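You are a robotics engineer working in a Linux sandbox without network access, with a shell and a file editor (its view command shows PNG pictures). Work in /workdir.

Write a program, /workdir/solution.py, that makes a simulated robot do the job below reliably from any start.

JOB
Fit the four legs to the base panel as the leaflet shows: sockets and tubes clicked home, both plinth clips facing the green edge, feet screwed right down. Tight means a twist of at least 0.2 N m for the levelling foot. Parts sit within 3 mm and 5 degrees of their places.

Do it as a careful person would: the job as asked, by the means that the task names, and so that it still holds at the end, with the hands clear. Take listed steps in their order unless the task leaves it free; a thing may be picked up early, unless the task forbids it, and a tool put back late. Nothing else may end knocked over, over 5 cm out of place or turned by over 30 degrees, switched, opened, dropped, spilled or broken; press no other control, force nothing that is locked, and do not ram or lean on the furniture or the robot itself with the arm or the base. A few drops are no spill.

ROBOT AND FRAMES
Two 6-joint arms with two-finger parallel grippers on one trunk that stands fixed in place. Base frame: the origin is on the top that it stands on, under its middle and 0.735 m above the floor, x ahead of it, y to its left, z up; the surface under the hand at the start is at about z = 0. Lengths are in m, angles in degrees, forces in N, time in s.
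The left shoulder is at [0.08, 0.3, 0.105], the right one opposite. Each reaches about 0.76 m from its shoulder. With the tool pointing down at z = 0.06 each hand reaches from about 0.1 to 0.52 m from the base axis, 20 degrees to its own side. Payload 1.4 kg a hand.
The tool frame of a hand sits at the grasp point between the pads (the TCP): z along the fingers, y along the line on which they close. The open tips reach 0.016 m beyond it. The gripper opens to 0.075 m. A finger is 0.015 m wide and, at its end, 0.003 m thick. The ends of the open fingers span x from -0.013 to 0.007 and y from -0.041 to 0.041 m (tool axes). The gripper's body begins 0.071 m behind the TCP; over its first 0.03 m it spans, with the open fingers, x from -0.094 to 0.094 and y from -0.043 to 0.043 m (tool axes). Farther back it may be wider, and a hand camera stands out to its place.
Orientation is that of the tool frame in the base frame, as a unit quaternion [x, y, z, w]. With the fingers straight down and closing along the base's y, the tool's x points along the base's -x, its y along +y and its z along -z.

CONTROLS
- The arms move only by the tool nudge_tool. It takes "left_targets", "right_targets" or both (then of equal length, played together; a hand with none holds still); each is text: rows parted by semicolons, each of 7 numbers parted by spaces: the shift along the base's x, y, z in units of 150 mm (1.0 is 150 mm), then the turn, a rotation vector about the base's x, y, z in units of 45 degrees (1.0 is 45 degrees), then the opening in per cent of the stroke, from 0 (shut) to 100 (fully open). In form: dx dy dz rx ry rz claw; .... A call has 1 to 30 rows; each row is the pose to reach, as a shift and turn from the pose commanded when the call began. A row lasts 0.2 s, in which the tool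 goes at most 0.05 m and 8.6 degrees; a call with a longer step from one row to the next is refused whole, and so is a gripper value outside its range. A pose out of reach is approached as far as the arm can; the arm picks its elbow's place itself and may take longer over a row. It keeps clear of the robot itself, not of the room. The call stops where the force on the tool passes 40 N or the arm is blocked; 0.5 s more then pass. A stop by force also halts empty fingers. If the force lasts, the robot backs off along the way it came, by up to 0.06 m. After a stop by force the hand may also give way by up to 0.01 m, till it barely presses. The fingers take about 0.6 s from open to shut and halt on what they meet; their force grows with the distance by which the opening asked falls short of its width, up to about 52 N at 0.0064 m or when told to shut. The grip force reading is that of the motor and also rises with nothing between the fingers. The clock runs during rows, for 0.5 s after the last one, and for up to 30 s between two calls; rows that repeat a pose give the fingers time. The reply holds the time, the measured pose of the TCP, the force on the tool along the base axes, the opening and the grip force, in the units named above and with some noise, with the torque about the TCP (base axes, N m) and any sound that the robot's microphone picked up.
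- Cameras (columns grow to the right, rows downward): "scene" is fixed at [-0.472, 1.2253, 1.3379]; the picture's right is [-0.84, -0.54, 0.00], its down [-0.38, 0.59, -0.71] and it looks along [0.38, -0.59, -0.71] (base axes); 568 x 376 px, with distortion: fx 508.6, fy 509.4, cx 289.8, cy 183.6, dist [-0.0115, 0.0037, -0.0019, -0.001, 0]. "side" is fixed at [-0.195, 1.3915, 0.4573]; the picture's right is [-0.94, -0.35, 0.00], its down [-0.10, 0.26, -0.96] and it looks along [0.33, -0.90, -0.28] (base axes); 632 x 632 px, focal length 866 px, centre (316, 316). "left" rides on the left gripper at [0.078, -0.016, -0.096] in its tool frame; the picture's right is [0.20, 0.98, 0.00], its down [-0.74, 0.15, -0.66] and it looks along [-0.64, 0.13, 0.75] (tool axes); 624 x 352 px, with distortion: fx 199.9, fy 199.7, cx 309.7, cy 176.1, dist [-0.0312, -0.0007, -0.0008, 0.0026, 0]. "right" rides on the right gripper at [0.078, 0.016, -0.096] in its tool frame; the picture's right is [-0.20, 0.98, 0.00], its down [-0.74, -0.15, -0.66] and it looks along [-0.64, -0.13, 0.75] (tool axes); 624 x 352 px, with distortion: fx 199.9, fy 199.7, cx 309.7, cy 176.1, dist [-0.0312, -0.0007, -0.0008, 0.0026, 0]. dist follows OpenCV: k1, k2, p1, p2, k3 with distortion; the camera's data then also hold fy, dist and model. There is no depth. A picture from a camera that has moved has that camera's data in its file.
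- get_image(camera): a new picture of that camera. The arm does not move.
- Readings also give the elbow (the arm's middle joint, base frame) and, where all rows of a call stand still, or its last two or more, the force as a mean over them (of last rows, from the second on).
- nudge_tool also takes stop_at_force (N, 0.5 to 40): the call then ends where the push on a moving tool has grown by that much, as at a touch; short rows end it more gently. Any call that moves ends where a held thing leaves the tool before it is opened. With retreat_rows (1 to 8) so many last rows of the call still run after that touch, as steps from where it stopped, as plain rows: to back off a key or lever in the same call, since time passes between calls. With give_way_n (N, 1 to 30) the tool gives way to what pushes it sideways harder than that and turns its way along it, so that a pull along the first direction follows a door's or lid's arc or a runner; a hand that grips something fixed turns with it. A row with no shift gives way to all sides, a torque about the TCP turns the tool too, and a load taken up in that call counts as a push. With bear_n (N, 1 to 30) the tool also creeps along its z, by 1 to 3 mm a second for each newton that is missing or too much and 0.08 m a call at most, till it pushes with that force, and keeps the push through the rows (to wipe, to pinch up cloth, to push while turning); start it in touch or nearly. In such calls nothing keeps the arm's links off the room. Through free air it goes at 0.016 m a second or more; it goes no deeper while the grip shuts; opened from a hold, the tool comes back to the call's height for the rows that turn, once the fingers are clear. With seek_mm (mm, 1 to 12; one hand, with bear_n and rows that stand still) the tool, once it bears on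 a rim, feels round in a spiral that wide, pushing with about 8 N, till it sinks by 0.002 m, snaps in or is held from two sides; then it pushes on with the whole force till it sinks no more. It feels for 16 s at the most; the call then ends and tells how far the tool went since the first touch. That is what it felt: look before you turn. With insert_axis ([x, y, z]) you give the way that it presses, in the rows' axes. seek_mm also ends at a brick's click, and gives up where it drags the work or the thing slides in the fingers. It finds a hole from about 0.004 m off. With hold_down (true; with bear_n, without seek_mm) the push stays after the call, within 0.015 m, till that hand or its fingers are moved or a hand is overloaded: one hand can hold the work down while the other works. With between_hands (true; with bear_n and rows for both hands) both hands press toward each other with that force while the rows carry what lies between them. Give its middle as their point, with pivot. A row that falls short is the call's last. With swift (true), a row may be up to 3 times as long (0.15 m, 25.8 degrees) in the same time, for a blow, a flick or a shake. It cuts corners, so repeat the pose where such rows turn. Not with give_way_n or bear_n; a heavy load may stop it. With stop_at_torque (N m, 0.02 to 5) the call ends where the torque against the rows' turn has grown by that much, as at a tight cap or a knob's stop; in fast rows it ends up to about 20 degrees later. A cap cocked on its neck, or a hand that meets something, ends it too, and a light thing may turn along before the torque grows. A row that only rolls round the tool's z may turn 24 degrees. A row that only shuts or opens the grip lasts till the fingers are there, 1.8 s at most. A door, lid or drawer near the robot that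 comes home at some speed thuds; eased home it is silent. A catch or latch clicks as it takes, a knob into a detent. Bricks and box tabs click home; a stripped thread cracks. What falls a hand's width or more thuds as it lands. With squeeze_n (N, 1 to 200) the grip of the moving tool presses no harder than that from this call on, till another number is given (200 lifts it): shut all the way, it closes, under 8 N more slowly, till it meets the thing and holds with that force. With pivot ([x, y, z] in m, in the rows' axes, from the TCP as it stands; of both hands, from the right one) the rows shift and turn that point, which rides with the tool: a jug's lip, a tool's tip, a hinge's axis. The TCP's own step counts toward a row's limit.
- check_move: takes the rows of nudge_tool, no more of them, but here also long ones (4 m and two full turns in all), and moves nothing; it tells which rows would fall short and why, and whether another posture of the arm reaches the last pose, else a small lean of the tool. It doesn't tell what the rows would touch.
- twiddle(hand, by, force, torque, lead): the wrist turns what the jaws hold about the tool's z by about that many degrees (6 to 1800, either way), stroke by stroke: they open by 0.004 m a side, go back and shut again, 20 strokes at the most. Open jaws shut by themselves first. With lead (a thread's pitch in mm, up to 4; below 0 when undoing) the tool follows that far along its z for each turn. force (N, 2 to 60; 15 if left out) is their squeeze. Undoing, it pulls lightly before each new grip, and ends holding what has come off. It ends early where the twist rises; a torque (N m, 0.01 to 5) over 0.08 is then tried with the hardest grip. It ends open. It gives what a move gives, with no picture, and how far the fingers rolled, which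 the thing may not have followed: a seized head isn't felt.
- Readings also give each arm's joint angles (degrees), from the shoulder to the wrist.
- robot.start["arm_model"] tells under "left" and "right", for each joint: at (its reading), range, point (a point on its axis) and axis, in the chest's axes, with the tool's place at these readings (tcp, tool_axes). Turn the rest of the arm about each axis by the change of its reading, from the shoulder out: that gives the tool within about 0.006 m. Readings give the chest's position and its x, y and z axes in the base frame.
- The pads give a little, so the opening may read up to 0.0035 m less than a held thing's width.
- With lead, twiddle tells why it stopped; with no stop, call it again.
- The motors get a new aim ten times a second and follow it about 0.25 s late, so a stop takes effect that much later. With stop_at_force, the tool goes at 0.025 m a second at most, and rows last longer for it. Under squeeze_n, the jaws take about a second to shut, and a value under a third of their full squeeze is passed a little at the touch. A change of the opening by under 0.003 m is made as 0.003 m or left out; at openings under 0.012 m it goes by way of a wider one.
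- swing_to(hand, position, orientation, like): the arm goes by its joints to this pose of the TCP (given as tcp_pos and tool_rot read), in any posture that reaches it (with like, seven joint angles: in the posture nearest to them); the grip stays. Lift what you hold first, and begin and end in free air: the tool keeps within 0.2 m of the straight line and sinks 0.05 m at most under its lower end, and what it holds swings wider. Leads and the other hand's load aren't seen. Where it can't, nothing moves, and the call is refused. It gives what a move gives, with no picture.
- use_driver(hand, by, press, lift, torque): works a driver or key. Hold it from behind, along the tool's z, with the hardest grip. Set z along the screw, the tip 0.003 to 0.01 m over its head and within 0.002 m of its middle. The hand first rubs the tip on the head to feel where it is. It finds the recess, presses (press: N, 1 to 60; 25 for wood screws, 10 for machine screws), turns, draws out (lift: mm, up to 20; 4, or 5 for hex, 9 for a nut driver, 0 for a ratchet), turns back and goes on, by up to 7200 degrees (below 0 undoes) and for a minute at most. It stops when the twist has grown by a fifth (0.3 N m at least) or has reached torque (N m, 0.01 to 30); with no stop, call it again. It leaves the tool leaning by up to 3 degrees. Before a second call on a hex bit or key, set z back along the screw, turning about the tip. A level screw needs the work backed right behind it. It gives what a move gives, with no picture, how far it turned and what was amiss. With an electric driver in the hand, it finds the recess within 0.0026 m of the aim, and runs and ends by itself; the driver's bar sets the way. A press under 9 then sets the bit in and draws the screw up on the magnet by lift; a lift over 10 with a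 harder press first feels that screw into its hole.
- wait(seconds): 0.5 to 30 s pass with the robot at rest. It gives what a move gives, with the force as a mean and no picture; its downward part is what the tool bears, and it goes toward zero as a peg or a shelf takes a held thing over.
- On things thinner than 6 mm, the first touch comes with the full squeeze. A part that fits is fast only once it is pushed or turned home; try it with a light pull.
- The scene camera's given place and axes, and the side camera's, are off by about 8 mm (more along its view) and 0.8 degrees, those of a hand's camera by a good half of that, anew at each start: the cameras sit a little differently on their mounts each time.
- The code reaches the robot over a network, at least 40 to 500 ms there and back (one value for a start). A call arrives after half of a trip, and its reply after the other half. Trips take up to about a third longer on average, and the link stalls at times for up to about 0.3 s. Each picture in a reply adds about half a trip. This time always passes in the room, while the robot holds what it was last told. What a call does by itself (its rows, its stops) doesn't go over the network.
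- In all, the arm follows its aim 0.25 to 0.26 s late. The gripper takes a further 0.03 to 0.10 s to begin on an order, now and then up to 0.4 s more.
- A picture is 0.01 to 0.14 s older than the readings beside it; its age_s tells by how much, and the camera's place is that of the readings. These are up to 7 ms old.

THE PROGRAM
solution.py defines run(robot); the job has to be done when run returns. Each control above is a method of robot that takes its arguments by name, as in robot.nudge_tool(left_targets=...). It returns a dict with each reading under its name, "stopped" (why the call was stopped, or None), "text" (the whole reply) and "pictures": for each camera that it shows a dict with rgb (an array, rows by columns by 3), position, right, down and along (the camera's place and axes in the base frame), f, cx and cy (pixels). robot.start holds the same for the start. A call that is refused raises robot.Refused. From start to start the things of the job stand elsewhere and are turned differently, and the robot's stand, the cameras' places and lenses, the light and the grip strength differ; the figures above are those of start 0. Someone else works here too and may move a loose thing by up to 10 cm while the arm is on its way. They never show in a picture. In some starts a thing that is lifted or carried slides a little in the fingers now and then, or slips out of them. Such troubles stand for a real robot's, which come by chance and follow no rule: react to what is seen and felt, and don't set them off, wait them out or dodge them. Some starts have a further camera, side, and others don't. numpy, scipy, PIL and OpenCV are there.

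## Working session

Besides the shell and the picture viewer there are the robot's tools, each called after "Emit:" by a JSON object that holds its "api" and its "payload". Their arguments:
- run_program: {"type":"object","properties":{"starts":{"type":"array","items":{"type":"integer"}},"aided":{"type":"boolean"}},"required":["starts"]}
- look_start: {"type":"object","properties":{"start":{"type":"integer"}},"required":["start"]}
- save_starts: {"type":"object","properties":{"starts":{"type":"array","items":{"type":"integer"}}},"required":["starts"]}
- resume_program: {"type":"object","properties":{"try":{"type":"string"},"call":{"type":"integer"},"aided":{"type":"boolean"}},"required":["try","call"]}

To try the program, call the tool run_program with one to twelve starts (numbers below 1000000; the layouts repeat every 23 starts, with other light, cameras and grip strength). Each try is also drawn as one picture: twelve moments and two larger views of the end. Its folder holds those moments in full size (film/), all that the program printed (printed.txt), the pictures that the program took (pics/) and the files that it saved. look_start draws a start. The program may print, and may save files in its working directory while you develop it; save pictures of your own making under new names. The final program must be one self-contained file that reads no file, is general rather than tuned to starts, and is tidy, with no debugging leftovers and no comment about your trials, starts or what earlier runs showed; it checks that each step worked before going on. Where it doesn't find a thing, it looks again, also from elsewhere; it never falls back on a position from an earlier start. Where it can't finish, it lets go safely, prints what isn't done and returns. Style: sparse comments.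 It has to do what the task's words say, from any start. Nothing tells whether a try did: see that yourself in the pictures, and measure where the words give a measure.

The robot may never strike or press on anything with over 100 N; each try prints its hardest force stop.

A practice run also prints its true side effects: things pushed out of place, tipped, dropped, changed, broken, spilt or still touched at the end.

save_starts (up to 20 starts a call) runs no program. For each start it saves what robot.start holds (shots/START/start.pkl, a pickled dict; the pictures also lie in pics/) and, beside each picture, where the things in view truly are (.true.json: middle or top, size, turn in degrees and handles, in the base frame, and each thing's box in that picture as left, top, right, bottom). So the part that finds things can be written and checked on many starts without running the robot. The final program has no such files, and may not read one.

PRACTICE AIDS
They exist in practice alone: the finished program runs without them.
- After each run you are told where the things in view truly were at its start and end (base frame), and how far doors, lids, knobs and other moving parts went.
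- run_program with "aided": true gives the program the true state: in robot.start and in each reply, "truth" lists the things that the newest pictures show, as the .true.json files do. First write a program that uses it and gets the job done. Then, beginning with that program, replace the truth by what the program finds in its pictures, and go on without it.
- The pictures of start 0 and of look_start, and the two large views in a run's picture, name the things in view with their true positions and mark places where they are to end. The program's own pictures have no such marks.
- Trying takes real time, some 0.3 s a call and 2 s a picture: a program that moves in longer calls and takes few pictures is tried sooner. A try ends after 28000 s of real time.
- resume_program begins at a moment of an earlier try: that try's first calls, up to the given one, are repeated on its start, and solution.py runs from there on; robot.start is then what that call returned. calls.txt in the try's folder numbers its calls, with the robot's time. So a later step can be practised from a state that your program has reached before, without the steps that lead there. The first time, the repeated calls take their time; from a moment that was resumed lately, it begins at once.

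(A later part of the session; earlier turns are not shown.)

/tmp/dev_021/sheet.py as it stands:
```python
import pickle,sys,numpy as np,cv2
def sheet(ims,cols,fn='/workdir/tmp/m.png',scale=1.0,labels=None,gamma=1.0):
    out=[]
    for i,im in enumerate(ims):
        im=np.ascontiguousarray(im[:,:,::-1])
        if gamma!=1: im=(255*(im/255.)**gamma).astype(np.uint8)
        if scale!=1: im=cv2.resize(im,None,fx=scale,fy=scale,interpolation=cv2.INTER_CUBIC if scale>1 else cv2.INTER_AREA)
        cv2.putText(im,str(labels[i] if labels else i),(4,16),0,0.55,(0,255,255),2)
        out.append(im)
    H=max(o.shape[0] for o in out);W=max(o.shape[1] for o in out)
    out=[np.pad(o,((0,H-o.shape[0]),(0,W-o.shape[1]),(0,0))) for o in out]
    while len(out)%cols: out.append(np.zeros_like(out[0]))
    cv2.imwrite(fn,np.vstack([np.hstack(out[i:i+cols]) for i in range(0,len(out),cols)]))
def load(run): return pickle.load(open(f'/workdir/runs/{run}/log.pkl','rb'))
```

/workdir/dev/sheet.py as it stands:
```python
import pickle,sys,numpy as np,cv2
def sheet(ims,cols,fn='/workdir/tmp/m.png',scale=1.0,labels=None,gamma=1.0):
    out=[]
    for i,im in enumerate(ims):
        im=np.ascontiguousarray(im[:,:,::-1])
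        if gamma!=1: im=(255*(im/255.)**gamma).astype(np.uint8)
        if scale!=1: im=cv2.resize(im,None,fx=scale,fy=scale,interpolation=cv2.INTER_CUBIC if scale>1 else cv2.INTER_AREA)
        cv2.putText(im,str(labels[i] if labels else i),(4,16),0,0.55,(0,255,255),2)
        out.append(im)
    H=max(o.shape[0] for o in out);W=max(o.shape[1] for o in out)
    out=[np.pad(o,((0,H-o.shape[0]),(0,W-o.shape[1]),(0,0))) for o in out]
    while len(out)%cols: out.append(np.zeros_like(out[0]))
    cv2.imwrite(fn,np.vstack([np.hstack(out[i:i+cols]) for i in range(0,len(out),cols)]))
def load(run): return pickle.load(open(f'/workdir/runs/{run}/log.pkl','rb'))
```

Emit:
{"api": "run_program", "payload": {"starts": [0,1,4,5,8,10,12,18,6,9,11,15], "aided": true}}

```text
start 0: the program ran to its end; ended at 2092 s after 1346 calls; force stops 0; side effects: none; picture: runs/022_start0/film.png
truly, at the start (base frame, m): plinth clip middle [0.351, 0.487, 0.009], turned -33.0 degrees; plinth clip middle [0.627, -0.196, 0.009], turned 88.0 degrees; leg socket middle [0.166, 0.35, 0.022], turned 145.0 degrees; leg tube middle [0.216, 0.5, 0.054], turned -90.0 degrees; levelling foot middle [0.465, 0.459, 0.021], turned -166.0 degrees; leg socket middle [0.297, -0.042, 0.028], turned -81.0 degrees; leg tube middle [0.158, -0.148, 0.017], turned -139.0 degrees; levelling foot middle [0.428, -0.16, 0.021], turned 67.0 degrees; leg socket middle [0.312, 0.351, 0.028], turned -87.0 degrees; leg tube middle [0.281, 0.477, 0.017], turned -89.0 degrees; levelling foot middle [0.307, 0.617, 0.021], turned 45.0 degrees; leg socket middle [0.388, -0.028, 0.028], turned -81.0 degrees; leg tube middle [0.342, -0.229, 0.017], turned 179.0 degrees; levelling foot middle [0.15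, -0.044, 0.021], turned 121.0 degrees; face plate middle [0.44, -0.375, 0.022], turned -90.0 degrees; plate rest middle [0.36, -0.375, 0.009], turned -90.0 degrees
truly, at the end (base frame, m): plinth clip middle [0.268, 0.25, 0.059], turned -91.0 degrees; plinth clip middle [0.268, 0.08, 0.059], turned -90.0 degrees; leg socket middle [0.454, 0.08, 0.028], turned 20.0 degrees; leg tube middle [0.455, 0.25, 0.077], turned 129.0 degrees; levelling foot middle [0.454, 0.079, 0.122], turned 140.0 degrees; leg socket middle [0.455, 0.25, 0.028], turned -103.0 degrees; leg tube middle [0.275, 0.25, 0.077], turned 117.0 degrees; levelling foot middle [0.274, 0.08, 0.122], turned 143.0 degrees; leg socket middle [0.275, 0.25, 0.028], turned -124.0 degrees; leg tube middle [0.274, 0.08, 0.077], turned -151.0 degrees; levelling foot middle [0.275, 0.25, 0.122], turned 28.0 degrees; leg socket middle [0.274, 0.08, 0.028], turned -56.0 degrees; leg tube middle [0.454, 0.08, 0.077], turned 103.0 degrees; levelling foot middle [0.455, 0.25, 0.122], turned -179.0 degrees; grid yoke middle [0.235, -0.375, 0.022], turned -90.0 degrees; long green tile middle [0.14, 0.754, 0.009], turned 0.0 degrees
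All four legs are fitted.

start 1: the program ran to its end; ended at 936 s after 668 calls; force stops 1, the hardest at 40 N; side effects: lg tube3 is still touched; picture: runs/022_start1/film.png
truly, at the start (base frame, m): plinth clip middle [0.394, 0.508, 0.009], turned 115.0 degrees; plinth clip middle [0.574, -0.153, 0.009], turned 131.0 degrees; leg socket middle [0.153, 0.336, 0.022], turned -83.0 degrees; leg tube middle [0.151, 0.47, 0.017], turned -66.0 degrees; levelling foot middle [0.481, 0.347, 0.021], turned -159.0 degrees; leg socket middle [0.086, 0.061, 0.022], turned 82.0 degrees; leg tube middle [0.168, -0.192, 0.017], turned -10.0 degrees; levelling foot middle [0.407, -0.252, 0.021], turned -100.0 degrees; leg socket middle [0.391, 0.391, 0.028], turned -90.0 degrees; leg tube middle [0.302, 0.499, 0.017], turned -66.0 degrees; levelling foot middle [0.619, 0.436, 0.021], turned 129.0 degrees; leg socket middle [0.282, -0.132, 0.022], turned 89.0 degrees; leg tube middle [0.395, -0.138, 0.017], turned -151.0 degrees; levelling foot middle [0.568, -0.238, 0.021], turned -97.0 degrees; face plate middle [0.44, -0.375, 0.022], turned -90.0 degrees; plate rest middle [0.36, -0.375, 0.009], turned -90.0 degrees
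truly, at the end (base frame, m): plinth clip middle [0.044, 0.523, 0.168], turned 109.0 degrees; plinth clip middle [0.267, 0.086, 0.066], turned -91.0 degrees; leg socket middle [0.036, 0.528, 0.138], turned 23.0 degrees; leg tube middle [0.456, 0.252, 0.09], turned 110.0 degrees; levelling foot middle [0.481, 0.347, 0.021], turned -159.0 degrees; leg socket middle [0.454, 0.083, 0.037], turned 98.0 degrees; leg tube middle [0.273, 0.084, 0.084], turned -53.0 degrees; levelling foot middle [0.407, -0.252, 0.021], turned -100.0 degrees; leg socket middle [0.456, 0.253, 0.041], turned -118.0 degrees; leg tube middle [0.037, 0.515, 0.185], turned -64.0 degrees; levelling foot middle [0.619, 0.436, 0.021], turned 129.0 degrees; leg socket middle [0.274, 0.086, 0.035], turned 105.0 degrees; leg tube middle [0.453, 0.082, 0.086], turned 159.0 degrees; levelling foot middle [0.568, -0.238, 0.021], turned -97.0 degrees; grid yoke middle [0.235, -0.375, 0.022], turned -90.0 degrees; long green tile middle [0.14, 0.754, 0.009], turned 0.0 degrees
Stopped: the fingers missed the clip
Stopped: gave up on the front left clip
Not done: the front left clip, the front right foot, the front left foot, the back right foot, the back left foot

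start 4: the program ran to its end; ended at 2123 s after 1293 calls; force stops 0; side effects: none; picture: runs/022_start4/film.png
truly, at the start (base frame, m): plinth clip middle [0.602, 0.44, 0.009], turned 82.0 degrees; plinth clip middle [0.458, -0.167, 0.009], turned 20.0 degrees; leg socket middle [0.227, 0.351, 0.022], turned -28.0 degrees; leg tube middle [0.244, 0.535, 0.017], turned -169.0 degrees; levelling foot middle [0.579, 0.569, 0.021], turned 139.0 degrees; leg socket middle [0.104, 0.011, 0.022], turned 102.0 degrees; leg tube middle [0.19, -0.174, 0.017], turned 129.0 degrees; levelling foot middle [0.449, -0.06, 0.021], turned -143.0 degrees; leg socket middle [0.376, 0.373, 0.028], turned -82.0 degrees; leg tube middle [0.371, 0.444, 0.017], turned 180.0 degrees; levelling foot middle [0.39, 0.54, 0.021], turned -23.0 degrees; leg socket middle [0.346, -0.107, 0.022], turned 19.0 degrees; leg tube middle [0.355, -0.224, 0.017], turned 118.0 degrees; levelling foot middle [0.569, -0.12, 0.021], turned -31.0 degrees; face plate middle [0.44, -0.375, 0.022], turned -90.0 degrees; plate rest middle [0.36, -0.375, 0.009], turned -90.0 degrees
truly, at the end (base frame, m): plinth clip middle [0.268, 0.25, 0.059], turned -91.0 degrees; plinth clip middle [0.267, 0.08, 0.059], turned -89.0 degrees; leg socket middle [0.275, 0.251, 0.028], turned -106.0 degrees; leg tube middle [0.455, 0.25, 0.077], turned -10.0 degrees; levelling foot middle [0.274, 0.251, 0.122], turned 148.0 degrees; leg socket middle [0.454, 0.08, 0.028], turned 37.0 degrees; leg tube middle [0.454, 0.08, 0.077], turned 110.0 degrees; levelling foot middle [0.455, 0.25, 0.122], turned -175.0 degrees; leg socket middle [0.455, 0.25, 0.028], turned 135.0 degrees; leg tube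 middle [0.274, 0.251, 0.077], turned 94.0 degrees; levelling foot middle [0.454, 0.08, 0.122], turned -149.0 degrees; leg socket middle [0.274, 0.081, 0.028], turned -16.0 degrees; leg tube middle [0.274, 0.081, 0.077], turned 68.0 degrees; levelling foot middle [0.274, 0.081, 0.122], turned 74.0 degrees; grid yoke middle [0.235, -0.375, 0.022], turned -90.0 degrees; long green tile middle [0.14, 0.754, 0.009], turned 0.0 degrees
All four legs are fitted.

start 5: the program ran to its end; ended at 2263 s after 1289 calls; force stops 0; side effects: none; picture: runs/022_start5/film.png
truly, at the start (base frame, m): plinth clip middle [0.444, 0.475, 0.009], turned 90.0 degrees; plinth clip middle [0.569, -0.129, 0.009], turned -6.0 degrees; leg socket middle [0.175, 0.428, 0.022], turned -154.0 degrees; leg tube middle [0.303, 0.468, 0.017], turned -30.0 degrees; levelling foot middle [0.511, 0.61, 0.021], turned 72.0 degrees; leg socket middle [0.192, -0.043, 0.028], turned -94.0 degrees; leg tube middle [0.245, -0.13, 0.017], turned -42.0 degrees; levelling foot middle [0.116, -0.149, 0.021], turned -15.0 degrees; leg socket middle [0.441, 0.373, 0.022], turned 116.0 degrees; leg tube middle [0.364, 0.595, 0.017], turned -58.0 degrees; levelling foot middle [0.235, 0.568, 0.021], turned 2.0 degrees; leg socket middle [0.284, -0.049, 0.028], turned -94.0 degrees; leg tube middle [0.413, -0.188, 0.017], turned 157.0 degrees; levelling foot middle [0.43, -0.083, 0.021], turned 147.0 degrees; face plate middle [0.44, -0.375, 0.022], turned -90.0 degrees; plate rest middle [0.36, -0.375, 0.009], turned -90.0 degrees
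truly, at the end (base frame, m): plinth clip middle [0.268, 0.25, 0.059], turned -90.0 degrees; plinth clip middle [0.267, 0.08, 0.059], turned -90.0 degrees; leg socket middle [0.454, 0.08, 0.028], turned 76.0 degrees; leg tube middle [0.275, 0.251, 0.077], turned -151.0 degrees; levelling foot middle [0.275, 0.251, 0.122], turned 94.0 degrees; leg socket middle [0.275, 0.251, 0.028], turned -39.0 degrees; leg tube middle [0.274, 0.081, 0.077], turned -48.0 degrees; levelling foot middle [0.455, 0.25, 0.122], turned 17.0 degrees; leg socket middle [0.455, 0.25, 0.028], turned -28.0 degrees; leg tube middle [0.455, 0.25, 0.077], turned -15.0 degrees; levelling foot middle [0.274, 0.081, 0.122], turned -43.0 degrees; leg socket middle [0.274, 0.081, 0.028], turned -82.0 degrees; leg tube middle [0.454, 0.08, 0.077], turned -117.0 degrees; levelling foot middle [0.454, 0.08, 0.122], turned -171.0 degrees; grid yoke middle [0.235, -0.375, 0.022], turned -90.0 degrees; long green tile middle [0.14, 0.754, 0.009], turned 0.0 degrees
All four legs are fitted.

start 8: the program ran to its end; ended at 2193 s after 1332 calls; force stops 0; side effects: none; picture: runs/022_start8/film.png
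truly, at the start (base frame, m): plinth clip middle [0.507, 0.518, 0.009], turned -117.0 degrees; plinth clip middle [0.579, -0.142, 0.009], turned 76.0 degrees; leg socket middle [0.125, 0.391, 0.022], turned 81.0 degrees; leg tube middle [0.177, 0.568, 0.017], turned 103.0 degrees; levelling foot middle [0.46, 0.397, 0.021], turned 152.0 degrees; leg socket middle [0.205, -0.062, 0.028], turned -80.0 degrees; leg tube middle [0.234, -0.181, 0.054], turned -103.0 degrees; levelling foot middle [0.478, -0.246, 0.021], turned 71.0 degrees; leg socket middle [0.263, 0.356, 0.028], turned -104.0 degrees; leg tube middle [0.365, 0.459, 0.017], turned -90.0 degrees; levelling foot middle [0.413, 0.596, 0.021], turned -5.0 degrees; leg socket middle [0.295, -0.047, 0.028], turned -80.0 degrees; leg tube middle [0.379, -0.194, 0.017], turned -121.0 degrees; levelling foot middle [0.435, -0.054, 0.021], turned 131.0 degrees; face plate middle [0.44, -0.375, 0.022], turned -90.0 degrees; plate rest middle [0.36, -0.375, 0.009], turned -90.0 degrees
truly, at the end (base frame, m): plinth clip middle [0.268, 0.25, 0.059], turned -91.0 degrees; plinth clip middle [0.268, 0.08, 0.059], turned -92.0 degrees; leg socket middle [0.275, 0.25, 0.028], turned 103.0 degrees; leg tube middle [0.274, 0.08, 0.077], turned -179.0 degrees; levelling foot middle [0.454, 0.08, 0.122], turned 50.0 degrees; leg socket middle [0.455, 0.25, 0.028], turned -121.0 degrees; leg tube middle [0.455, 0.25, 0.077], turned -105.0 degrees; levelling foot middle [0.274, 0.08, 0.122], turned 162.0 degrees; leg socket middle [0.274, 0.08, 0.028], turned -170.0 degrees; leg tube middle [0.275, 0.25, 0.077], turned -148.0 degrees; levelling foot middle [0.275, 0.25, 0.122], turned -10.0 degrees; leg socket middle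 [0.454, 0.08, 0.028], turned -131.0 degrees; leg tube middle [0.454, 0.08, 0.077], turned 61.0 degrees; levelling foot middle [0.455, 0.25, 0.122], turned 101.0 degrees; socket block middle [0.219, 0.367, 0.009], turned -104.0 degrees; grid yoke middle [0.235, -0.375, 0.022], turned -90.0 degrees
All four legs are fitted.

start 10: the program ran to its end; ended at 2334 s after 1291 calls; force stops 0; side effects: none; picture: runs/022_start10/film.png
truly, at the start (base frame, m): plinth clip middle [0.416, 0.396, 0.009], turned -113.0 degrees; plinth clip middle [0.533, -0.158, 0.009], turned -71.0 degrees; leg socket middle [0.136, 0.39, 0.022], turned 161.0 degrees; leg tube middle [0.168, 0.544, 0.017], turned 117.0 degrees; levelling foot middle [0.589, 0.509, 0.021], turned -45.0 degrees; leg socket middle [0.113, 0.034, 0.022], turned 33.0 degrees; leg tube middle [0.19, -0.126, 0.017], turned -64.0 degrees; levelling foot middle [0.624, -0.2, 0.021], turned 62.0 degrees; leg socket middle [0.284, 0.372, 0.028], turned -92.0 degrees; leg tube middle [0.396, 0.515, 0.017], turned -76.0 degrees; levelling foot middle [0.277, 0.547, 0.021], turned 158.0 degrees; leg socket middle [0.419, -0.057, 0.028], turned -108.0 degrees; leg tube middle [0.319, -0.167, 0.017], turned -137.0 degrees; levelling foot middle [0.416, -0.226, 0.021], turned 63.0 degrees; face plate middle [0.44, -0.375, 0.022], turned -90.0 degrees; plate rest middle [0.36, -0.375, 0.009], turned -90.0 degrees
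truly, at the end (base frame, m): plinth clip middle [0.268, 0.249, 0.059], turned -90.0 degrees; plinth clip middle [0.267, 0.08, 0.059], turned -89.0 degrees; leg socket middle [0.275, 0.25, 0.028], turned 24.0 degrees; leg tube middle [0.455, 0.25, 0.077], turned 45.0 degrees; levelling foot middle [0.455, 0.25, 0.122], turned -86.0 degrees; leg socket middle [0.454, 0.08, 0.028], turned -79.0 degrees; leg tube middle [0.274, 0.08, 0.077], turned 91.0 degrees; levelling foot middle [0.455, 0.079, 0.122], turned -49.0 degrees; leg socket middle [0.455, 0.25, 0.028], turned 170.0 degrees; leg tube middle [0.275, 0.25, 0.077], turned 120.0 degrees; levelling foot middle [0.274, 0.25, 0.122], turned 145.0 degrees; leg socket middle [0.274, 0.08, 0.028], turned -74.0 degrees; leg tube middle [0.455, 0.08, 0.077], turned 27.0 degrees; levelling foot middle [0.274, 0.08, 0.122], turned 146.0 degrees; grid yoke middle [0.235, -0.375, 0.022], turned -90.0 degrees; socket block middle [0.238, 0.373, 0.009], turned -92.0 degrees
All four legs are fitted.

start 12: the program ran to its end; ended at 2154 s after 1356 calls; force stops 0; side effects: none; picture: runs/022_start12/film.png
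truly, at the start (base frame, m): plinth clip middle [0.539, 0.444, 0.009], turned 131.0 degrees; plinth clip middle [0.573, -0.125, 0.009], turned -12.0 degrees; leg socket middle [0.314, 0.476, 0.022], turned -175.0 degrees; leg tube middle [0.192, 0.454, 0.017], turned 51.0 degrees; levelling foot middle [0.65, 0.546, 0.021], turned 65.0 degrees; leg socket middle [0.168, -0.061, 0.028], turned -91.0 degrees; leg tube middle [0.09, -0.108, 0.017], turned 158.0 degrees; levelling foot middle [0.238, -0.161, 0.021], turned -171.0 degrees; leg socket middle [0.425, 0.374, 0.028], turned -127.0 degrees; leg tube middle [0.304, 0.595, 0.017], turned -171.0 degrees; levelling foot middle [0.475, 0.57, 0.021], turned -22.0 degrees; leg socket middle [0.395, -0.042, 0.022], turned -160.0 degrees; leg tube middle [0.387, -0.166, 0.017], turned 113.0 degrees; levelling foot middle [0.493, -0.233, 0.021], turned -49.0 degrees; face plate middle [0.44, -0.375, 0.022], turned -90.0 degrees; plate rest middle [0.36, -0.375, 0.009], turned -90.0 degrees
truly, at the end (base frame, m): plinth clip middle [0.268, 0.25, 0.059], turned -90.0 degrees; plinth clip middle [0.268, 0.08, 0.059], turned -90.0 degrees; leg socket middle [0.455, 0.08, 0.028], turned 92.0 degrees; leg tube middle [0.275, 0.08, 0.077], turned -180.0 degrees; levelling foot middle [0.455, 0.08, 0.122], turned -27.0 degrees; leg socket middle [0.275, 0.25, 0.028], turned -68.0 degrees; leg tube middle [0.275, 0.25, 0.077], turned 160.0 degrees; levelling foot middle [0.275, 0.25, 0.122], turned -46.0 degrees; leg socket middle [0.455, 0.25, 0.028], turned 141.0 degrees; leg tube middle [0.455, 0.08, 0.077], turned -177.0 degrees; levelling foot middle [0.455, 0.25, 0.122], turned -81.0 degrees; leg socket middle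 [0.275, 0.08, 0.028], turned -134.0 degrees; leg tube middle [0.455, 0.25, 0.077], turned 20.0 degrees; levelling foot middle [0.275, 0.08, 0.122], turned 54.0 degrees; grid yoke middle [0.235, -0.375, 0.022], turned -90.0 degrees; long green tile middle [0.14, 0.754, 0.009], turned 0.0 degrees
All four legs are fitted.

start 18: the program ran to its end; ended at 2259 s after 1304 calls; force stops 0; side effects: none; picture: runs/022_start18/film.png
truly, at the start (base frame, m): plinth clip middle [0.45, 0.387, 0.009], turned 101.0 degrees; plinth clip middle [0.599, -0.317, 0.009], turned -153.0 degrees; leg socket middle [0.291, 0.251, 0.022], turned -169.0 degrees; leg tube middle [0.2, 0.412, 0.017], turned -104.0 degrees; levelling foot middle [0.579, 0.446, 0.021], turned 113.0 degrees; leg socket middle [0.206, -0.127, 0.028], turned -103.0 degrees; leg tube middle [0.262, -0.309, 0.017], turned 12.0 degrees; levelling foot middle [0.492, -0.251, 0.021], turned 149.0 degrees; leg socket middle [0.448, 0.292, 0.028], turned -73.0 degrees; leg tube middle [0.331, 0.445, 0.017], turned 164.0 degrees; levelling foot middle [0.655, 0.343, 0.021], turned -177.0 degrees; leg tube middle [0.45, -0.345, 0.017], turned -179.0 degrees; levelling foot middle [0.377, -0.25, 0.021], turned 45.0 degrees; square cream tile middle [0.249, 0.654, 0.009], turned 0.0 degrees; long green tile middle [0.14, 0.654, 0.009], turned 0.0 degrees; square cream tile middle [0.319, 0.654, 0.009], turned 0.0 degrees
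truly, at the end (base frame, m): plinth clip middle [0.268, -0.02, 0.059], turned -90.0 degrees; plinth clip middle [0.269, 0.151, 0.059], turned -90.0 degrees; leg socket middle [0.454, -0.02, 0.028], turned 72.0 degrees; leg tube middle [0.455, 0.15, 0.077], turned 156.0 degrees; levelling foot middle [0.275, 0.151, 0.122], turned 143.0 degrees; leg socket middle [0.275, 0.151, 0.028], turned -72.0 degrees; leg tube middle [0.274, -0.019, 0.077], turned -157.0 degrees; levelling foot middle [0.454, -0.02, 0.122], turned 135.0 degrees; leg socket middle [0.455, 0.15, 0.028], turned -152.0 degrees; leg tube middle [0.275, 0.151, 0.077], turned 69.0 degrees; levelling foot middle [0.455, 0.15, 0.122], turned 127.0 degrees; leg tube middle [0.454, -0.02, 0.077], turned 71.0 degrees; levelling foot middle [0.274, -0.019, 0.122], turned 148.0 degrees; long green tile middle [0.14, 0.654, 0.009], turned 0.0 degrees; grid yoke middle [0.235, -0.475, 0.022], turned -90.0 degrees; long green tile middle [0.14, 0.723, 0.009], turned 0.0 degrees
All four legs are fitted.

start 6: the program ran to its end; ended at 2455 s after 1327 calls; force stops 0; side effects: none; picture: runs/022_start6/film.png
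truly, at the start (base frame, m): plinth clip middle [0.476, 0.587, 0.009], turned 143.0 degrees; plinth clip middle [0.544, -0.154, 0.009], turned -67.0 degrees; leg socket middle [0.152, 0.328, 0.022], turned -82.0 degrees; leg tube middle [0.168, 0.534, 0.017], turned 82.0 degrees; levelling foot middle [0.449, 0.41, 0.021], turned 113.0 degrees; leg socket middle [0.154, -0.06, 0.022], turned 81.0 degrees; leg tube middle [0.246, -0.2, 0.017], turned 13.0 degrees; levelling foot middle [0.455, -0.066, 0.021], turned 68.0 degrees; leg socket middle [0.349, 0.377, 0.028], turned -91.0 degrees; leg tube middle [0.295, 0.565, 0.017], turned 139.0 degrees; levelling foot middle [0.595, 0.516, 0.021], turned 168.0 degrees; leg socket middle [0.317, -0.04, 0.028], turned -83.0 degrees; leg tube middle [0.361, -0.173, 0.017], turned 129.0 degrees; levelling foot middle [0.453, -0.245, 0.021], turned 177.0 degrees; face plate middle [0.44, -0.375, 0.022], turned -90.0 degrees; plate rest middle [0.36, -0.375, 0.009], turned -90.0 degrees
truly, at the end (base frame, m): plinth clip middle [0.268, 0.25, 0.059], turned -90.0 degrees; plinth clip middle [0.267, 0.08, 0.059], turned -90.0 degrees; leg socket middle [0.275, 0.251, 0.028], turned -141.0 degrees; leg tube middle [0.274, 0.081, 0.077], turned 180.0 degrees; levelling foot middle [0.455, 0.25, 0.122], turned 48.0 degrees; leg socket middle [0.274, 0.081, 0.028], turned -79.0 degrees; leg tube middle [0.454, 0.08, 0.077], turned -163.0 degrees; levelling foot middle [0.275, 0.251, 0.122], turned 145.0 degrees; leg socket middle [0.454, 0.08, 0.028], turned -172.0 degrees; leg tube middle [0.275, 0.251, 0.077], turned 116.0 degrees; levelling foot middle [0.454, 0.08, 0.122], turned 116.0 degrees; leg socket middle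 [0.455, 0.25, 0.028], turned -115.0 degrees; leg tube middle [0.455, 0.25, 0.077], turned 142.0 degrees; levelling foot middle [0.274, 0.081, 0.122], turned -85.0 degrees; grid yoke middle [0.235, -0.375, 0.022], turned -90.0 degrees; long green tile middle [0.14, 0.754, 0.009], turned 0.0 degrees
All four legs are fitted.

start 9: the program ran to its end; ended at 2545 s after 1347 calls; force stops 0; side effects: none; picture: runs/022_start9/film.png
truly, at the start (base frame, m): plinth clip middle [0.365, 0.484, 0.009], turned 57.0 degrees; plinth clip middle [0.57, -0.322, 0.009], turned -165.0 degrees; leg socket middle [0.16, 0.07, 0.022], turned 24.0 degrees; leg tube middle [0.247, 0.384, 0.017], turned 3.0 degrees; levelling foot middle [0.469, 0.263, 0.021], turned -75.0 degrees; leg socket middle [0.323, -0.226, 0.022], turned -131.0 degrees; leg tube middle [0.143, -0.174, 0.017], turned -28.0 degrees; levelling foot middle [0.157, -0.064, 0.021], turned 171.0 degrees; leg socket middle [0.374, 0.265, 0.028], turned -93.0 degrees; leg tube middle [0.426, 0.391, 0.017], turned 29.0 degrees; levelling foot middle [0.622, 0.397, 0.021], turned -149.0 degrees; leg socket middle [0.414, -0.169, 0.028], turned -93.0 degrees; leg tube middle [0.408, -0.293, 0.017], turned 1.0 degrees; levelling foot middle [0.222, -0.344, 0.021], turned -11.0 degrees; socket block middle [0.328, 0.268, 0.009], turned -93.0 degrees; socket block middle [0.368, -0.166, 0.009], turned -93.0 degrees
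truly, at the end (base frame, m): plinth clip middle [0.268, -0.019, 0.059], turned -91.0 degrees; plinth clip middle [0.268, 0.15, 0.059], turned -90.0 degrees; leg socket middle [0.275, 0.151, 0.028], turned 65.0 degrees; leg tube middle [0.274, -0.019, 0.077], turned 159.0 degrees; levelling foot middle [0.275, 0.151, 0.122], turned -56.0 degrees; leg socket middle [0.274, -0.019, 0.028], turned -123.0 degrees; leg tube middle [0.454, -0.02, 0.077], turned 100.0 degrees; levelling foot middle [0.454, -0.02, 0.122], turned 138.0 degrees; leg socket middle [0.455, 0.15, 0.028], turned 172.0 degrees; leg tube middle [0.455, 0.15, 0.077], turned 163.0 degrees; levelling foot middle [0.455, 0.15, 0.122], turned 136.0 degrees; leg socket middle [0.454, -0.02, 0.028], turned -159.0 degrees; leg tube middle [0.275, 0.151, 0.077], turned 80.0 degrees; levelling foot middle [0.274, -0.019, 0.122], turned 122.0 degrees; long green tile middle [0.14, 0.654, 0.009], turned 0.0 degrees; grid yoke middle [0.235, -0.475, 0.022], turned -90.0 degrees
All four legs are fitted.

start 11: the program ran to its end; ended at 2213 s after 1334 calls; force stops 0; side effects: none; picture: runs/022_start11/film.png
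truly, at the start (base frame, m): plinth clip middle [0.504, 0.463, 0.009], turned 147.0 degrees; plinth clip middle [0.517, -0.127, 0.009], turned 5.0 degrees; leg socket middle [0.18, 0.354, 0.022], turned 94.0 degrees; leg tube middle [0.251, 0.541, 0.017], turned 49.0 degrees; levelling foot middle [0.592, 0.573, 0.021], turned -6.0 degrees; leg socket middle [0.158, -0.006, 0.022], turned -135.0 degrees; leg tube middle [0.144, -0.114, 0.017], turned 27.0 degrees; levelling foot middle [0.607, -0.15, 0.021], turned -48.0 degrees; leg socket middle [0.315, 0.449, 0.022], turned 128.0 degrees; leg tube middle [0.368, 0.558, 0.017], turned 19.0 degrees; levelling foot middle [0.168, 0.474, 0.021], turned 97.0 degrees; leg socket middle [0.382, -0.034, 0.028], turned -94.0 degrees; leg tube middle [0.29, -0.161, 0.017], turned -158.0 degrees; levelling foot middle [0.433, -0.173, 0.021], turned 51.0 degrees; face plate middle [0.44, -0.375, 0.022], turned -90.0 degrees; plate rest middle [0.36, -0.375, 0.009], turned -90.0 degrees
truly, at the end (base frame, m): plinth clip middle [0.268, 0.25, 0.059], turned -90.0 degrees; plinth clip middle [0.268, 0.08, 0.059], turned -89.0 degrees; leg socket middle [0.455, 0.25, 0.028], turned 61.0 degrees; leg tube middle [0.455, 0.25, 0.077], turned 3.0 degrees; levelling foot middle [0.275, 0.25, 0.122], turned 22.0 degrees; leg socket middle [0.275, 0.25, 0.028], turned -66.0 degrees; leg tube middle [0.275, 0.08, 0.077], turned -166.0 degrees; levelling foot middle [0.275, 0.08, 0.122], turned 37.0 degrees; leg socket middle [0.455, 0.08, 0.028], turned -85.0 degrees; leg tube middle [0.275, 0.25, 0.077], turned 118.0 degrees; levelling foot middle [0.455, 0.08, 0.122], turned -23.0 degrees; leg socket middle [0.275, 0.08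, 0.028], turned -74.0 degrees; leg tube middle [0.455, 0.08, 0.077], turned 96.0 degrees; levelling foot middle [0.455, 0.25, 0.122], turned 87.0 degrees; grid yoke middle [0.235, -0.375, 0.022], turned -90.0 degrees; long green tile middle [0.14, 0.754, 0.009], turned 0.0 degrees
All four legs are fitted.

start 15: the program ran to its end; ended at 2362 s after 1431 calls; force stops 0; side effects: none; picture: runs/022_start15/film.png
truly, at the start (base frame, m): plinth clip middle [0.365, 0.373, 0.009], turned 82.0 degrees; plinth clip middle [0.591, -0.166, 0.009], turned -17.0 degrees; leg socket middle [0.185, 0.352, 0.028], turned -83.0 degrees; leg tube middle [0.167, 0.483, 0.017], turned 164.0 degrees; levelling foot middle [0.524, 0.468, 0.021], turned 16.0 degrees; leg socket middle [0.237, -0.057, 0.022], turned -166.0 degrees; leg tube middle [0.069, -0.119, 0.017], turned -55.0 degrees; levelling foot middle [0.314, -0.247, 0.021], turned -157.0 degrees; leg socket middle [0.276, 0.364, 0.028], turned -83.0 degrees; leg tube middle [0.427, 0.546, 0.017], turned -5.0 degrees; levelling foot middle [0.642, 0.568, 0.021], turned -61.0 degrees; leg socket middle [0.421, -0.068, 0.028], turned -90.0 degrees; leg tube middle [0.271, -0.189, 0.017], turned -21.0 degrees; levelling foot middle [0.43, -0.209, 0.021], turned -127.0 degrees; face plate middle [0.44, -0.375, 0.022], turned -90.0 degrees; plate rest middle [0.36, -0.375, 0.009], turned -90.0 degrees
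truly, at the end (base frame, m): plinth clip middle [0.268, 0.25, 0.059], turned -90.0 degrees; plinth clip middle [0.268, 0.08, 0.059], turned -90.0 degrees; leg socket middle [0.455, 0.25, 0.028], turned 133.0 degrees; leg tube middle [0.274, 0.251, 0.077], turned 120.0 degrees; levelling foot middle [0.274, 0.251, 0.122], turned 44.0 degrees; leg socket middle [0.274, 0.081, 0.028], turned -166.0 degrees; leg tube middle [0.455, 0.08, 0.077], turned 75.0 degrees; levelling foot middle [0.455, 0.251, 0.122], turned -109.0 degrees; leg socket middle [0.275, 0.251, 0.028], turned -124.0 degrees; leg tube middle [0.455, 0.25, 0.077], turned 164.0 degrees; levelling foot middle [0.455, 0.08, 0.122], turned -166.0 degrees; leg socket middle [0.455, 0.08, 0.028], turned -99.0 degrees; leg tube middle [0.274, 0.081, 0.077], turned -174.0 degrees; levelling foot middle [0.274, 0.081, 0.122], turned -32.0 degrees; grid yoke middle [0.235, -0.375, 0.022], turned -90.0 degrees; socket block middle [0.229, 0.358, 0.009], turned -83.0 degrees
All four legs are fitted.
```

```bash
cd /workdir/runs/022_start1; grep -v "align\|fits" notes.txt | awk '$1>690' | cut -c1-220 | head -90
```

```text
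691 #499 left True [0.46 -0.492 -0.129 0.087 0.924] 0.8954
691 #499 truth [0.273 0.081 0.059] ([0.268, 0.08, 0.059], -89.0, 0)
691 #499 checkpoint 
691 #499 choose [[12.1]]
691 #499 reach left clip [0.389 0.506 0.009] tilt 0
691 #499 travel right [-95.0 -15.0 100.0 80.0 -0.0 -0.0] 2
704 #501 travel left [37.6 30.2 77.6 72.9 -0.5 -75.1] 1
716 #511 gripped 0.055 [-0.915 -0.72 0.318 0.05 -0.604 -0.253]
718 #514 in hand 0.055 [0.75 -0.098 0.493 -0.324 -0.733 -0.259] True
718 #514 deliver 1 1000
718 #514 put down 12.39 [0.25 0.57 0.009] [0.0 0.0 1.0]
718 #514 travel left [47.3 20.4 97.6 63.6 -1.2 49.0] 1
725 #518 in hand 0.055 [0.899 -0.148 0.328 -0.416 -0.953 -0.059] True
733 #525 choose [[0.212]]
733 #525 reach left clip [0.248 0.567 0.009] tilt 15
735 #526 travel left [53.1 8.4 106.0 54.3 -9.8 -34.5] 1
749 #537 gripped 0.0413 [1.0 1.2 1.1 -0.8 -0.0 -0.4]
753 #541 in hand 0.0413 [-1.1 0.3 -1.2 0.1 -1.2 -0.5] True
753 #541 deliver 1 0.1355
753 #541 travel left [-13.2 -12.2 103.7 76.1 -3.3 -10.9] 2
758 #544 in hand 0.0413 [-1.0 0.3 -1.5 0.1 -1.4 -0.5] True
761 #548 in hand 0.0413 [-1.0 0.2 -1.7 0.1 -1.5 -0.5] True
761 #548 hover [1.2 -0.5 86.5 -0.1 0.4]
764 #550 sunk [0.3 -0.5 78.4 -2.4 1.0] [-0.09 0.11 0.44]
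766 #551 tried [-0.3 -0.2 68.3 -0.7 0.5] [1.7 -0.6 0.9]
768 #554 in hand 0.0413 [-0.8 0.2 -1.7 0.1 -1.3 -0.4] True
772 #558 in hand 0.0413 [-0.9 0.2 -1.5 0.2 -1.1 -0.4] True
772 #558 hover [0.2 0.3 52.1 1.5 -0.2]
775 #560 sunk [0.3 0.7 44.7 -0.5 0.3] [0.03 -0.03 0.64]
776 #561 tried [-0.5 0.1 35.6 -0.3 0.2] [1.2 -0.4 0.5]
779 #564 in hand 0.033 [-0.9 0.2 -1.5 0.2 -1.1 -0.4] False
779 #564 clip [1.6 -0.5 19.2 -0.5 0.3] 0.3703 [1.0 -0.7 3.5]
782 #567 in hand 0.033 [-0.9 0.2 -1.5 0.2 -1.1 -0.4] False
782 #567 clip [1.6 -0.5 19.0 0.7 0.1] 0.08427 [-1.2 -0.2 16.8]
787 #572 said ['stopped in row 1 (left hand): the force on the tool passed its limit at 40 N (the readings are from after the stop); the commanded pose is now the measured one']
787 #572 TROUBLE the left arm stopped in row 1 (left hand): the force on the tool passed its limit at 40 N (the readings are from after the stop); the commanded pose is now the measured one
793 #577 reach left clip [0.272 0.251 0.076] tilt 15
796 #579 travel left [-13.8 -16.2 114.0 68.5 -3.8 -11.8] 1
805 #588 gripped 0.033 [0.3 -0.3 1.1 -0.2 0.7 -0.1]
805 #588 TROUBLE the fingers missed the clip
810 #592 reach left clip [0.272 0.251 0.076] tilt 0
811 #593 travel left [-11.2 -1.3 102.1 80.1 -0.3 -9.5] 1
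822 #603 gripped 0.033 [-0.884 0.047 0.871 -0.569 0.089 0.027]
822 #603 TROUBLE the fingers missed the clip
827 #607 reach left clip [0.272 0.251 0.076] tilt 30
828 #608 travel left [-18.0 -31.5 126.0 57.5 -9.1 -14.2] 1
839 #618 gripped 0.033 [-1.3 0.3 0.3 -0.3 -0.0 -0.3]
839 #618 TROUBLE the fingers missed the clip
844 #622 reach right clip [0.272 0.251 0.076] tilt 45
844 #622 travel left [95.0 -15.0 100.0 80.0 0.0 0.0] 2
848 #623 travel right [66.2 39.2 56.2 39.5 -16.1 -20.9] 2
869 #636 gripped 0.033 [-1.0 -4.8 0.8 -0.4 -1.4 -0.6]
869 #636 TROUBLE the fingers missed the clip
874 #640 reach left clip [0.272 0.251 0.076] tilt 15
874 #640 travel right [-95.0 -15.0 100.0 80.0 -0.0 -0.0] 2
886 #643 travel left [-11.8 -13.2 111.3 79.7 14.5 79.5] 1
900 #652 gripped 0.033 [-0.8 7.0 0.2 -0.9 -0.2 0.5]
900 #652 TROUBLE the fingers missed the clip
905 #656 reach left clip [0.272 0.251 0.076] tilt 0
906 #657 travel left [-24.4 -8.9 109.0 80.8 -0.2 67.3] 1
917 #667 gripped 0.033 [-0.3 6.5 0.6 -0.8 0.3 0.8]
917 #667 TROUBLE the fingers missed the clip
917 #667 travel left [95.0 -15.0 100.0 80.0 0.0 0.0] 2
936 #668 said ['heard: pop']
936 #668 end 
```

```bash
cd /workdir/runs; for s in 0 1 4 5 8 10 12 18 6 9 11 15; do echo "== $s"; grep "TROUBLE\|crash\|put down\|gone\|thud" 022_start$s/notes.txt | cut -c1-150 | head -12; grep tight 022_start$s/notes.txt | cut -c1-150; done
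```

```text
== 0
119 #75 put down 13.35 [0.36 0.164 0.04] [0.0 0.462 0.887]
589 #439 put down 14.39 [0.29 -0.17 0.017] [-1.0 0.0 0.0]
694 #512 put down 12.85 [0.36 0.164 0.027] [0.0 0.0 1.0]
1122 #788 tight 0 [0.0 0.06 0.07 0.46 0.41]
1470 #988 tight 1 [0.0 0.1 0.37 0.38]
1808 #1188 tight 2 [0.0 0.35 0.35]
2072 #1337 tight 3 [0.0 0.06 0.38 0.36]
== 1
718 #514 put down 12.39 [0.25 0.57 0.009] [0.0 0.0 1.0]
787 #572 TROUBLE the left arm stopped in row 1 (left hand): the force on the tool passed its limit at 40 N (the readings are from after the stop); the
805 #588 TROUBLE the fingers missed the clip
822 #603 TROUBLE the fingers missed the clip
839 #618 TROUBLE the fingers missed the clip
869 #636 TROUBLE the fingers missed the clip
900 #652 TROUBLE the fingers missed the clip
917 #667 TROUBLE the fingers missed the clip
== 4
706 #506 put down 13.09 [0.25 0.57 0.009] [0.0 0.0 1.0]
1069 #714 tight 0 [0.0 0.41 0.38]
1464 #937 tight 1 [0.0 0.05 0.32 0.38]
1828 #1136 tight 2 [0.0 0.28 0.31]
2106 #1285 tight 3 [0.0 0.4 0.37]
== 5
798 #528 put down 12.49 [0.47 0.45 0.009] [0.0 0.0 1.0]
1178 #737 tight 0 [0.0 0.08 0.11 0.44 0.44]
1568 #937 tight 1 [0.0 0.05 0.38 0.35]
1938 #1128 tight 2 [0.0 0.41 0.4]
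2242 #1280 tight 3 [0.0 0.46 0.37]
== 8
657 #463 put down 12.96 [0.355 0.162 0.027] [0.0 0.0 1.0]
1113 #738 tight 0 [0.0 0.11 0.08 0.36 0.38]
1499 #947 tight 1 [0.0 0.08 0.12 0.1 0.36 0.38]
1868 #1155 tight 2 [0.0 0.08 0.08 0.35 0.35]
2170 #1323 tight 3 [0.0 0.08 0.04 0.43 0.4]
== 10
534 #331 TROUBLE the tube has moved
1135 #679 tight 0 [0.0 0.39 0.39]
1562 #897 tight 1 [0.0 0.06 0.3 0.41]
2008 #1129 tight 2 [0.0 0.23 0.35 0.36]
2310 #1280 tight 3 [0.0 0.05 0.39 0.43]
== 12
348 #251 TROUBLE the tube has moved
595 #434 put down 15.37 [0.21 0.45 0.017] [-0.707 0.707 0.0]
704 #507 put down 12.59 [0.39 -0.05 0.009] [0.0 0.0 1.0]
809 #586 put down 12.58 [0.21 0.45 0.009] [0.0 0.0 1.0]
1136 #776 tight 0 [0.0 0.34 0.39]
1515 #993 tight 1 [0.0 0.09 0.03 0.11 0.43 0.41]
1875 #1197 tight 2 [0.0 0.06 0.09 0.41 0.37]
2133 #1346 tight 3 [0.0 0.41 0.4]
== 18
507 #323 put down 16.05 [0.29 -0.35 0.017] [-0.0 -1.0 0.0]
1557 #921 TROUBLE the foot has moved
1078 #672 tight 0 [0.0 0.4 0.39]
1462 #870 tight 1 [0.0 0.09 0.38 0.37]
1903 #1116 tight 2 [0.0 0.04 0.28 0.35]
2231 #1291 tight 3 [0.0 0.42 0.37]
== 6
434 #259 TROUBLE the right arm stopped in row 12 (right hand): the arm was blocked; the commanded pose is now the measured one
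843 #515 put down 13.13 [0.35 0.49 0.009] [0.0 0.0 1.0]
1267 #734 tight 0 [0.0 0.07 0.06 0.42 0.4]
1677 #936 tight 1 [0.0 0.07 0.42 0.47]
2120 #1164 tight 2 [0.0 0.06 0.07 0.11 0.44 0.4]
2434 #1319 tight 3 [0.0 0.45 0.42]
== 9
491 #290 put down 17.37 [0.23 0.51 0.017] [0.707 -0.707 0.0]
624 #369 put down 15.65 [0.361 0.061 0.035] [0.0 1.0 0.0]
1322 #754 tight 0 [0.0 0.45 0.39]
1727 #956 tight 1 [0.0 0.06 0.27 0.43]
2191 #1179 tight 2 [0.0 0.23 0.39]
2524 #1339 tight 3 [0.0 0.06 0.42 0.4]
== 11
462 #303 put down 16.03 [0.17 0.61 0.017] [0.707 -0.707 0.0]
616 #416 put down 15.77 [0.31 0.51 0.017] [-0.707 0.707 0.0]
783 #534 put down 12.52 [0.17 -0.07 0.009] [0.0 0.0 1.0]
1161 #753 tight 0 [0.0 0.39 0.37]
1542 #961 tight 1 [0.0 0.1 0.38 0.4]
1916 #1176 tight 2 [0.0 0.06 0.27 0.41]
2194 #1326 tight 3 [0.0 0.03 0.42 0.37]
== 15
338 #225 TROUBLE the right arm fell short
506 #347 put down 16.54 [0.33 0.51 0.017] [-0.707 0.707 0.0]
609 #412 put down 14.36 [0.21 -0.05 0.017] [0.0 1.0 0.0]
888 #601 put down 12.41 [0.25 0.57 0.009] [0.0 0.0 1.0]
892 #602 TROUBLE the left arm stopped in row 13 (left hand): the held thing left the tool; the commanded pose is now the measured one
1266 #823 tight 0 [0.0 0.42 0.42]
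1641 #1030 tight 1 [0.0 0.04 0.37 0.37]
2049 #1260 tight 2 [0.0 0.34 0.34]
2343 #1422 tight 3 [0.0 0.06 0.44 0.4]
```

```bash
cd /workdir/runs/022_start1; awk '$1>=772 && $1<=812' notes.txt | cut -c1-200; cd /workdir; cat dev/v.py
```

```text
772 #558 fits v126 p98/1.00/0.5 t12/0.33/0.8! s51/1.00/0.8 t47/0.64/0.5 c61/0.62/1.5 s25/1.00/0.4 t50/0.74/1.0 t45/0.89/0.6 c84/0.88/0.8
772 #558 in hand 0.0413 [-0.9 0.2 -1.5 0.2 -1.1 -0.4] True
772 #558   align [-0.354 -0.478 -0.024 0.124 0.108 -0.284] [0.179 -0.478 0.325 -0.73 0.244 -0.316]
772 #558 hover [0.2 0.3 52.1 1.5 -0.2]
775 #560 sunk [0.3 0.7 44.7 -0.5 0.3] [0.03 -0.03 0.64]
776 #561 tried [-0.5 0.1 35.6 -0.3 0.2] [1.2 -0.4 0.5]
779 #564 fits v127 p111/1.00/0.7 s47/0.62/0.3 t20/0.75/0.7 c52/0.63/1.2 s42/0.90/0.4 t51/0.82/0.8 c74/0.18/1.2!
779 #564 fits v128 c100/0.18/2.7!
779 #564 in hand 0.033 [-0.9 0.2 -1.5 0.2 -1.1 -0.4] False
779 #564 clip [1.6 -0.5 19.2 -0.5 0.3] 0.3703 [1.0 -0.7 3.5]
782 #567 fits v129 p111/1.00/1.0 s48/0.62/0.5 t19/0.89/0.5 c52/0.62/0.3 s43/0.91/0.4 t51/0.78/0.4 c75/0.16/0.9!
782 #567 fits v130 c102/0.16/2.7!
782 #567 in hand 0.033 [-0.9 0.2 -1.5 0.2 -1.1 -0.4] False
782 #567 clip [1.6 -0.5 19.0 0.7 0.1] 0.08427 [-1.2 -0.2 16.8]
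782 #567   align [-1.1 0.3 -5.3 0.0 -0.3 -0.1] [0.1 1.9 2.9 -3.6 0.5 0.6]
784 #568   align [-1.4 0.4 -4.7 0.1 -0.1 -0.0] [0.1 2.8 3.8 -4.3 0.2 0.2]
784 #569   align [-1.4 0.2 -4.6 0.1 -0.1 0.0] [0.1 2.8 3.7 -4.2 0.3 0.2]
786 #570   align [-1.3 0.2 -4.6 0.1 -0.1 0.0] [0.1 2.8 3.7 -4.2 0.2 0.2]
787 #572 said ['stopped in row 1 (left hand): the force on the tool passed its limit at 40 N (the readings are from after the stop); the commanded pose is now the measured one']
787 #572 TROUBLE the left arm stopped in row 1 (left hand): the force on the tool passed its limit at 40 N (the readings are from after the stop); the commanded pose is now the measured one
793 #577 reach left clip [0.272 0.251 0.076] tilt 15
796 #579 travel left [-13.8 -16.2 114.0 68.5 -3.8 -11.8] 1
798 #582 fits v131 p118/1.00/0.8 t52/0.94/1.8 s31/0.84/0.2 t59/0.64/0.9 c61/0.74/0.6 s23/1.00/0.5 t46/0.76/1.5 s30/1.00/0.3 t36/0.86/0.3 c79/0.24/4.8!
800 #583   align [-0.9 0.5 1.8 -0.0 -0.1 0.1] [0.103 0.396 0.712 -0.795 -0.12 0.502]
801 #584   align [-0.255 0.542 -0.812 0.018 -0.237 0.059] [0.068 0.286 0.324 -0.725 -0.929 0.232]
802 #586 fits v132 p99/1.00/0.8 t34/0.91/2.5 s48/0.65/0.6 t19/0.79/0.6 c52/0.63/0.4 s43/0.88/0.4 t20/0.35/0.1! s23/1.00/0.2 t25/0.68/0.6 c84/0.19/3.4!
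802 #586   align [-0.201 0.488 -0.815 0.005 -0.184 0.037] [0.059 0.286 0.323 -0.727 -0.922 0.231]
805 #588 gripped 0.033 [0.3 -0.3 1.1 -0.2 0.7 -0.1]
805 #588 TROUBLE the fingers missed the clip
810 #592 reach left clip [0.272 0.251 0.076] tilt 0
811 #593 travel left [-11.2 -1.3 102.1 80.1 -0.3 -9.5] 1
import sys,cv2,numpy as np
from sheet import sheet
# v.py run:n[,n..] ... [c=cols] [s=scale] [crop]
cols,scale,crop,g=2,0.75,False,0.75
ims,labs=[],[]
for a in sys.argv[1:]:
    if a.startswith('c='): cols=int(a[2:])
    elif a.startswith('s='): scale=float(a[2:])
    elif a=='crop': crop=True
    else:
        r,ns=a.split(':');a,b=r.split('_');r='%03d_start%s'%(int(a),b)
        for n in ns.split(','):
            im=cv2.imread('/workdir/runs/%s/v%03d.jpg'%(r,int(n)))[:,:,::-1];ims.append(im);labs.append('%s:%s'%(b,n))
if crop: ims=[im[40:460,240:700] for im in ims]
sheet(ims,cols,scale=scale,labels=labs,gamma=g)
```

```bash
cd /workdir/dev; python3 v.py 22_1:125,126,127,131 c=2 s=1 crop; cd /workdir/runs/022_start1; python3 - <<'E'
import pickle
f=open('replies.pkl','rb')
while True:
    try: n,name,kw,r=pickle.load(f)
    except EOFError: break
    if 558<=n<=577: print(n,name,r.get('time'),r.get('left_finger_gap'),r.get('left_grip_force'),r.get('left_force'),r.get('left_tcp_pos'), [ (t['centre'],t['yaw'],t['tilt']) for t in r.get('truth',[]) if 'clip' in t['name']], len(kw.get('left_targets','').split(';')))
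E
```

```text
558 get_image None None None None None [([0.266, 0.249, 0.112], -89.0, 0), ([0.268, 0.08, 0.059], -89.0, 0)] 1
559 nudge_tool 772.9 0.0413 55.8 [0.8, 0.3, 0.1] [0.2748, 0.2504, 0.1199] [] 1
560 nudge_tool 774.7 0.0413 56.1 [0.1, -0.2, 0.7] [0.2754, 0.2504, 0.1126] [] 6
561 nudge_tool 776.1 0.0413 56.4 [0.7, -0.9, 1.1] [0.276, 0.2509, 0.1036] [] 4
562 nudge_tool 778.2 0.033 56.4 [0.5, -0.6, 2.9] [0.2736, 0.2515, 0.0874] [] 5
563 wait 779.3 0.033 56.2 [1.1, -0.2, 3.9] [0.2736, 0.2514, 0.0874] [] 1
564 get_image None None None None None [([0.268, 0.249, 0.059], -79.0, 0), ([0.268, 0.08, 0.059], -89.0, 0)] 1
565 nudge_tool 781.0 0.033 55.9 [-0.9, -0.7, 16.2] [0.2731, 0.2512, 0.0866] [] 4
566 wait 782.1 0.033 56.0 [-1.1, 0.3, 17.3] [0.2732, 0.2512, 0.0866] [] 1
567 get_image None None None None None [([0.268, 0.249, 0.059], -79.0, 0), ([0.268, 0.08, 0.059], -89.0, 0)] 1
568 nudge_tool 783.5 0.033 55.9 [-2.4, 1.0, 22.9] [0.2731, 0.2513, 0.0851] [] 2
569 nudge_tool 784.5 0.033 55.4 [-2.6, -0.2, 21.1] [0.2731, 0.2512, 0.0847] [] 2
570 nudge_tool 785.5 0.033 55.4 [-2.7, -0.1, 21.4] [0.2732, 0.2512, 0.0847] [] 2
571 nudge_tool 786.5 0.033 56.0 [-3.0, 0.0, 21.9] [0.2733, 0.2512, 0.0847] [] 2
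572 nudge_tool 787.4 0.0579 0.0 [0.1, 0.0, 3.3] [0.268, 0.2523, 0.0652] [] 2
573 wait 788.5 0.0579 0.0 [0.3, -0.2, 1.6] [0.268, 0.2523, 0.0652] [] 1
574 nudge_tool 789.7 0.0739 0.1 [1.2, 0.4, 0.9] [0.2676, 0.2513, 0.0655] [] 2
575 nudge_tool 791.5 0.0739 0.2 [-1.0, 0.4, -1.5] [0.261, 0.2521, 0.1198] [] 6
576 wait 792.6 0.0739 0.1 [0.2, 0.1, -1.2] [0.2603, 0.2519, 0.1198] [] 1
577 swing_to 793.4 0.0739 0.0 [0.7, 0.0, -1.1] [0.2604, 0.2519, 0.1199] [] 1
```

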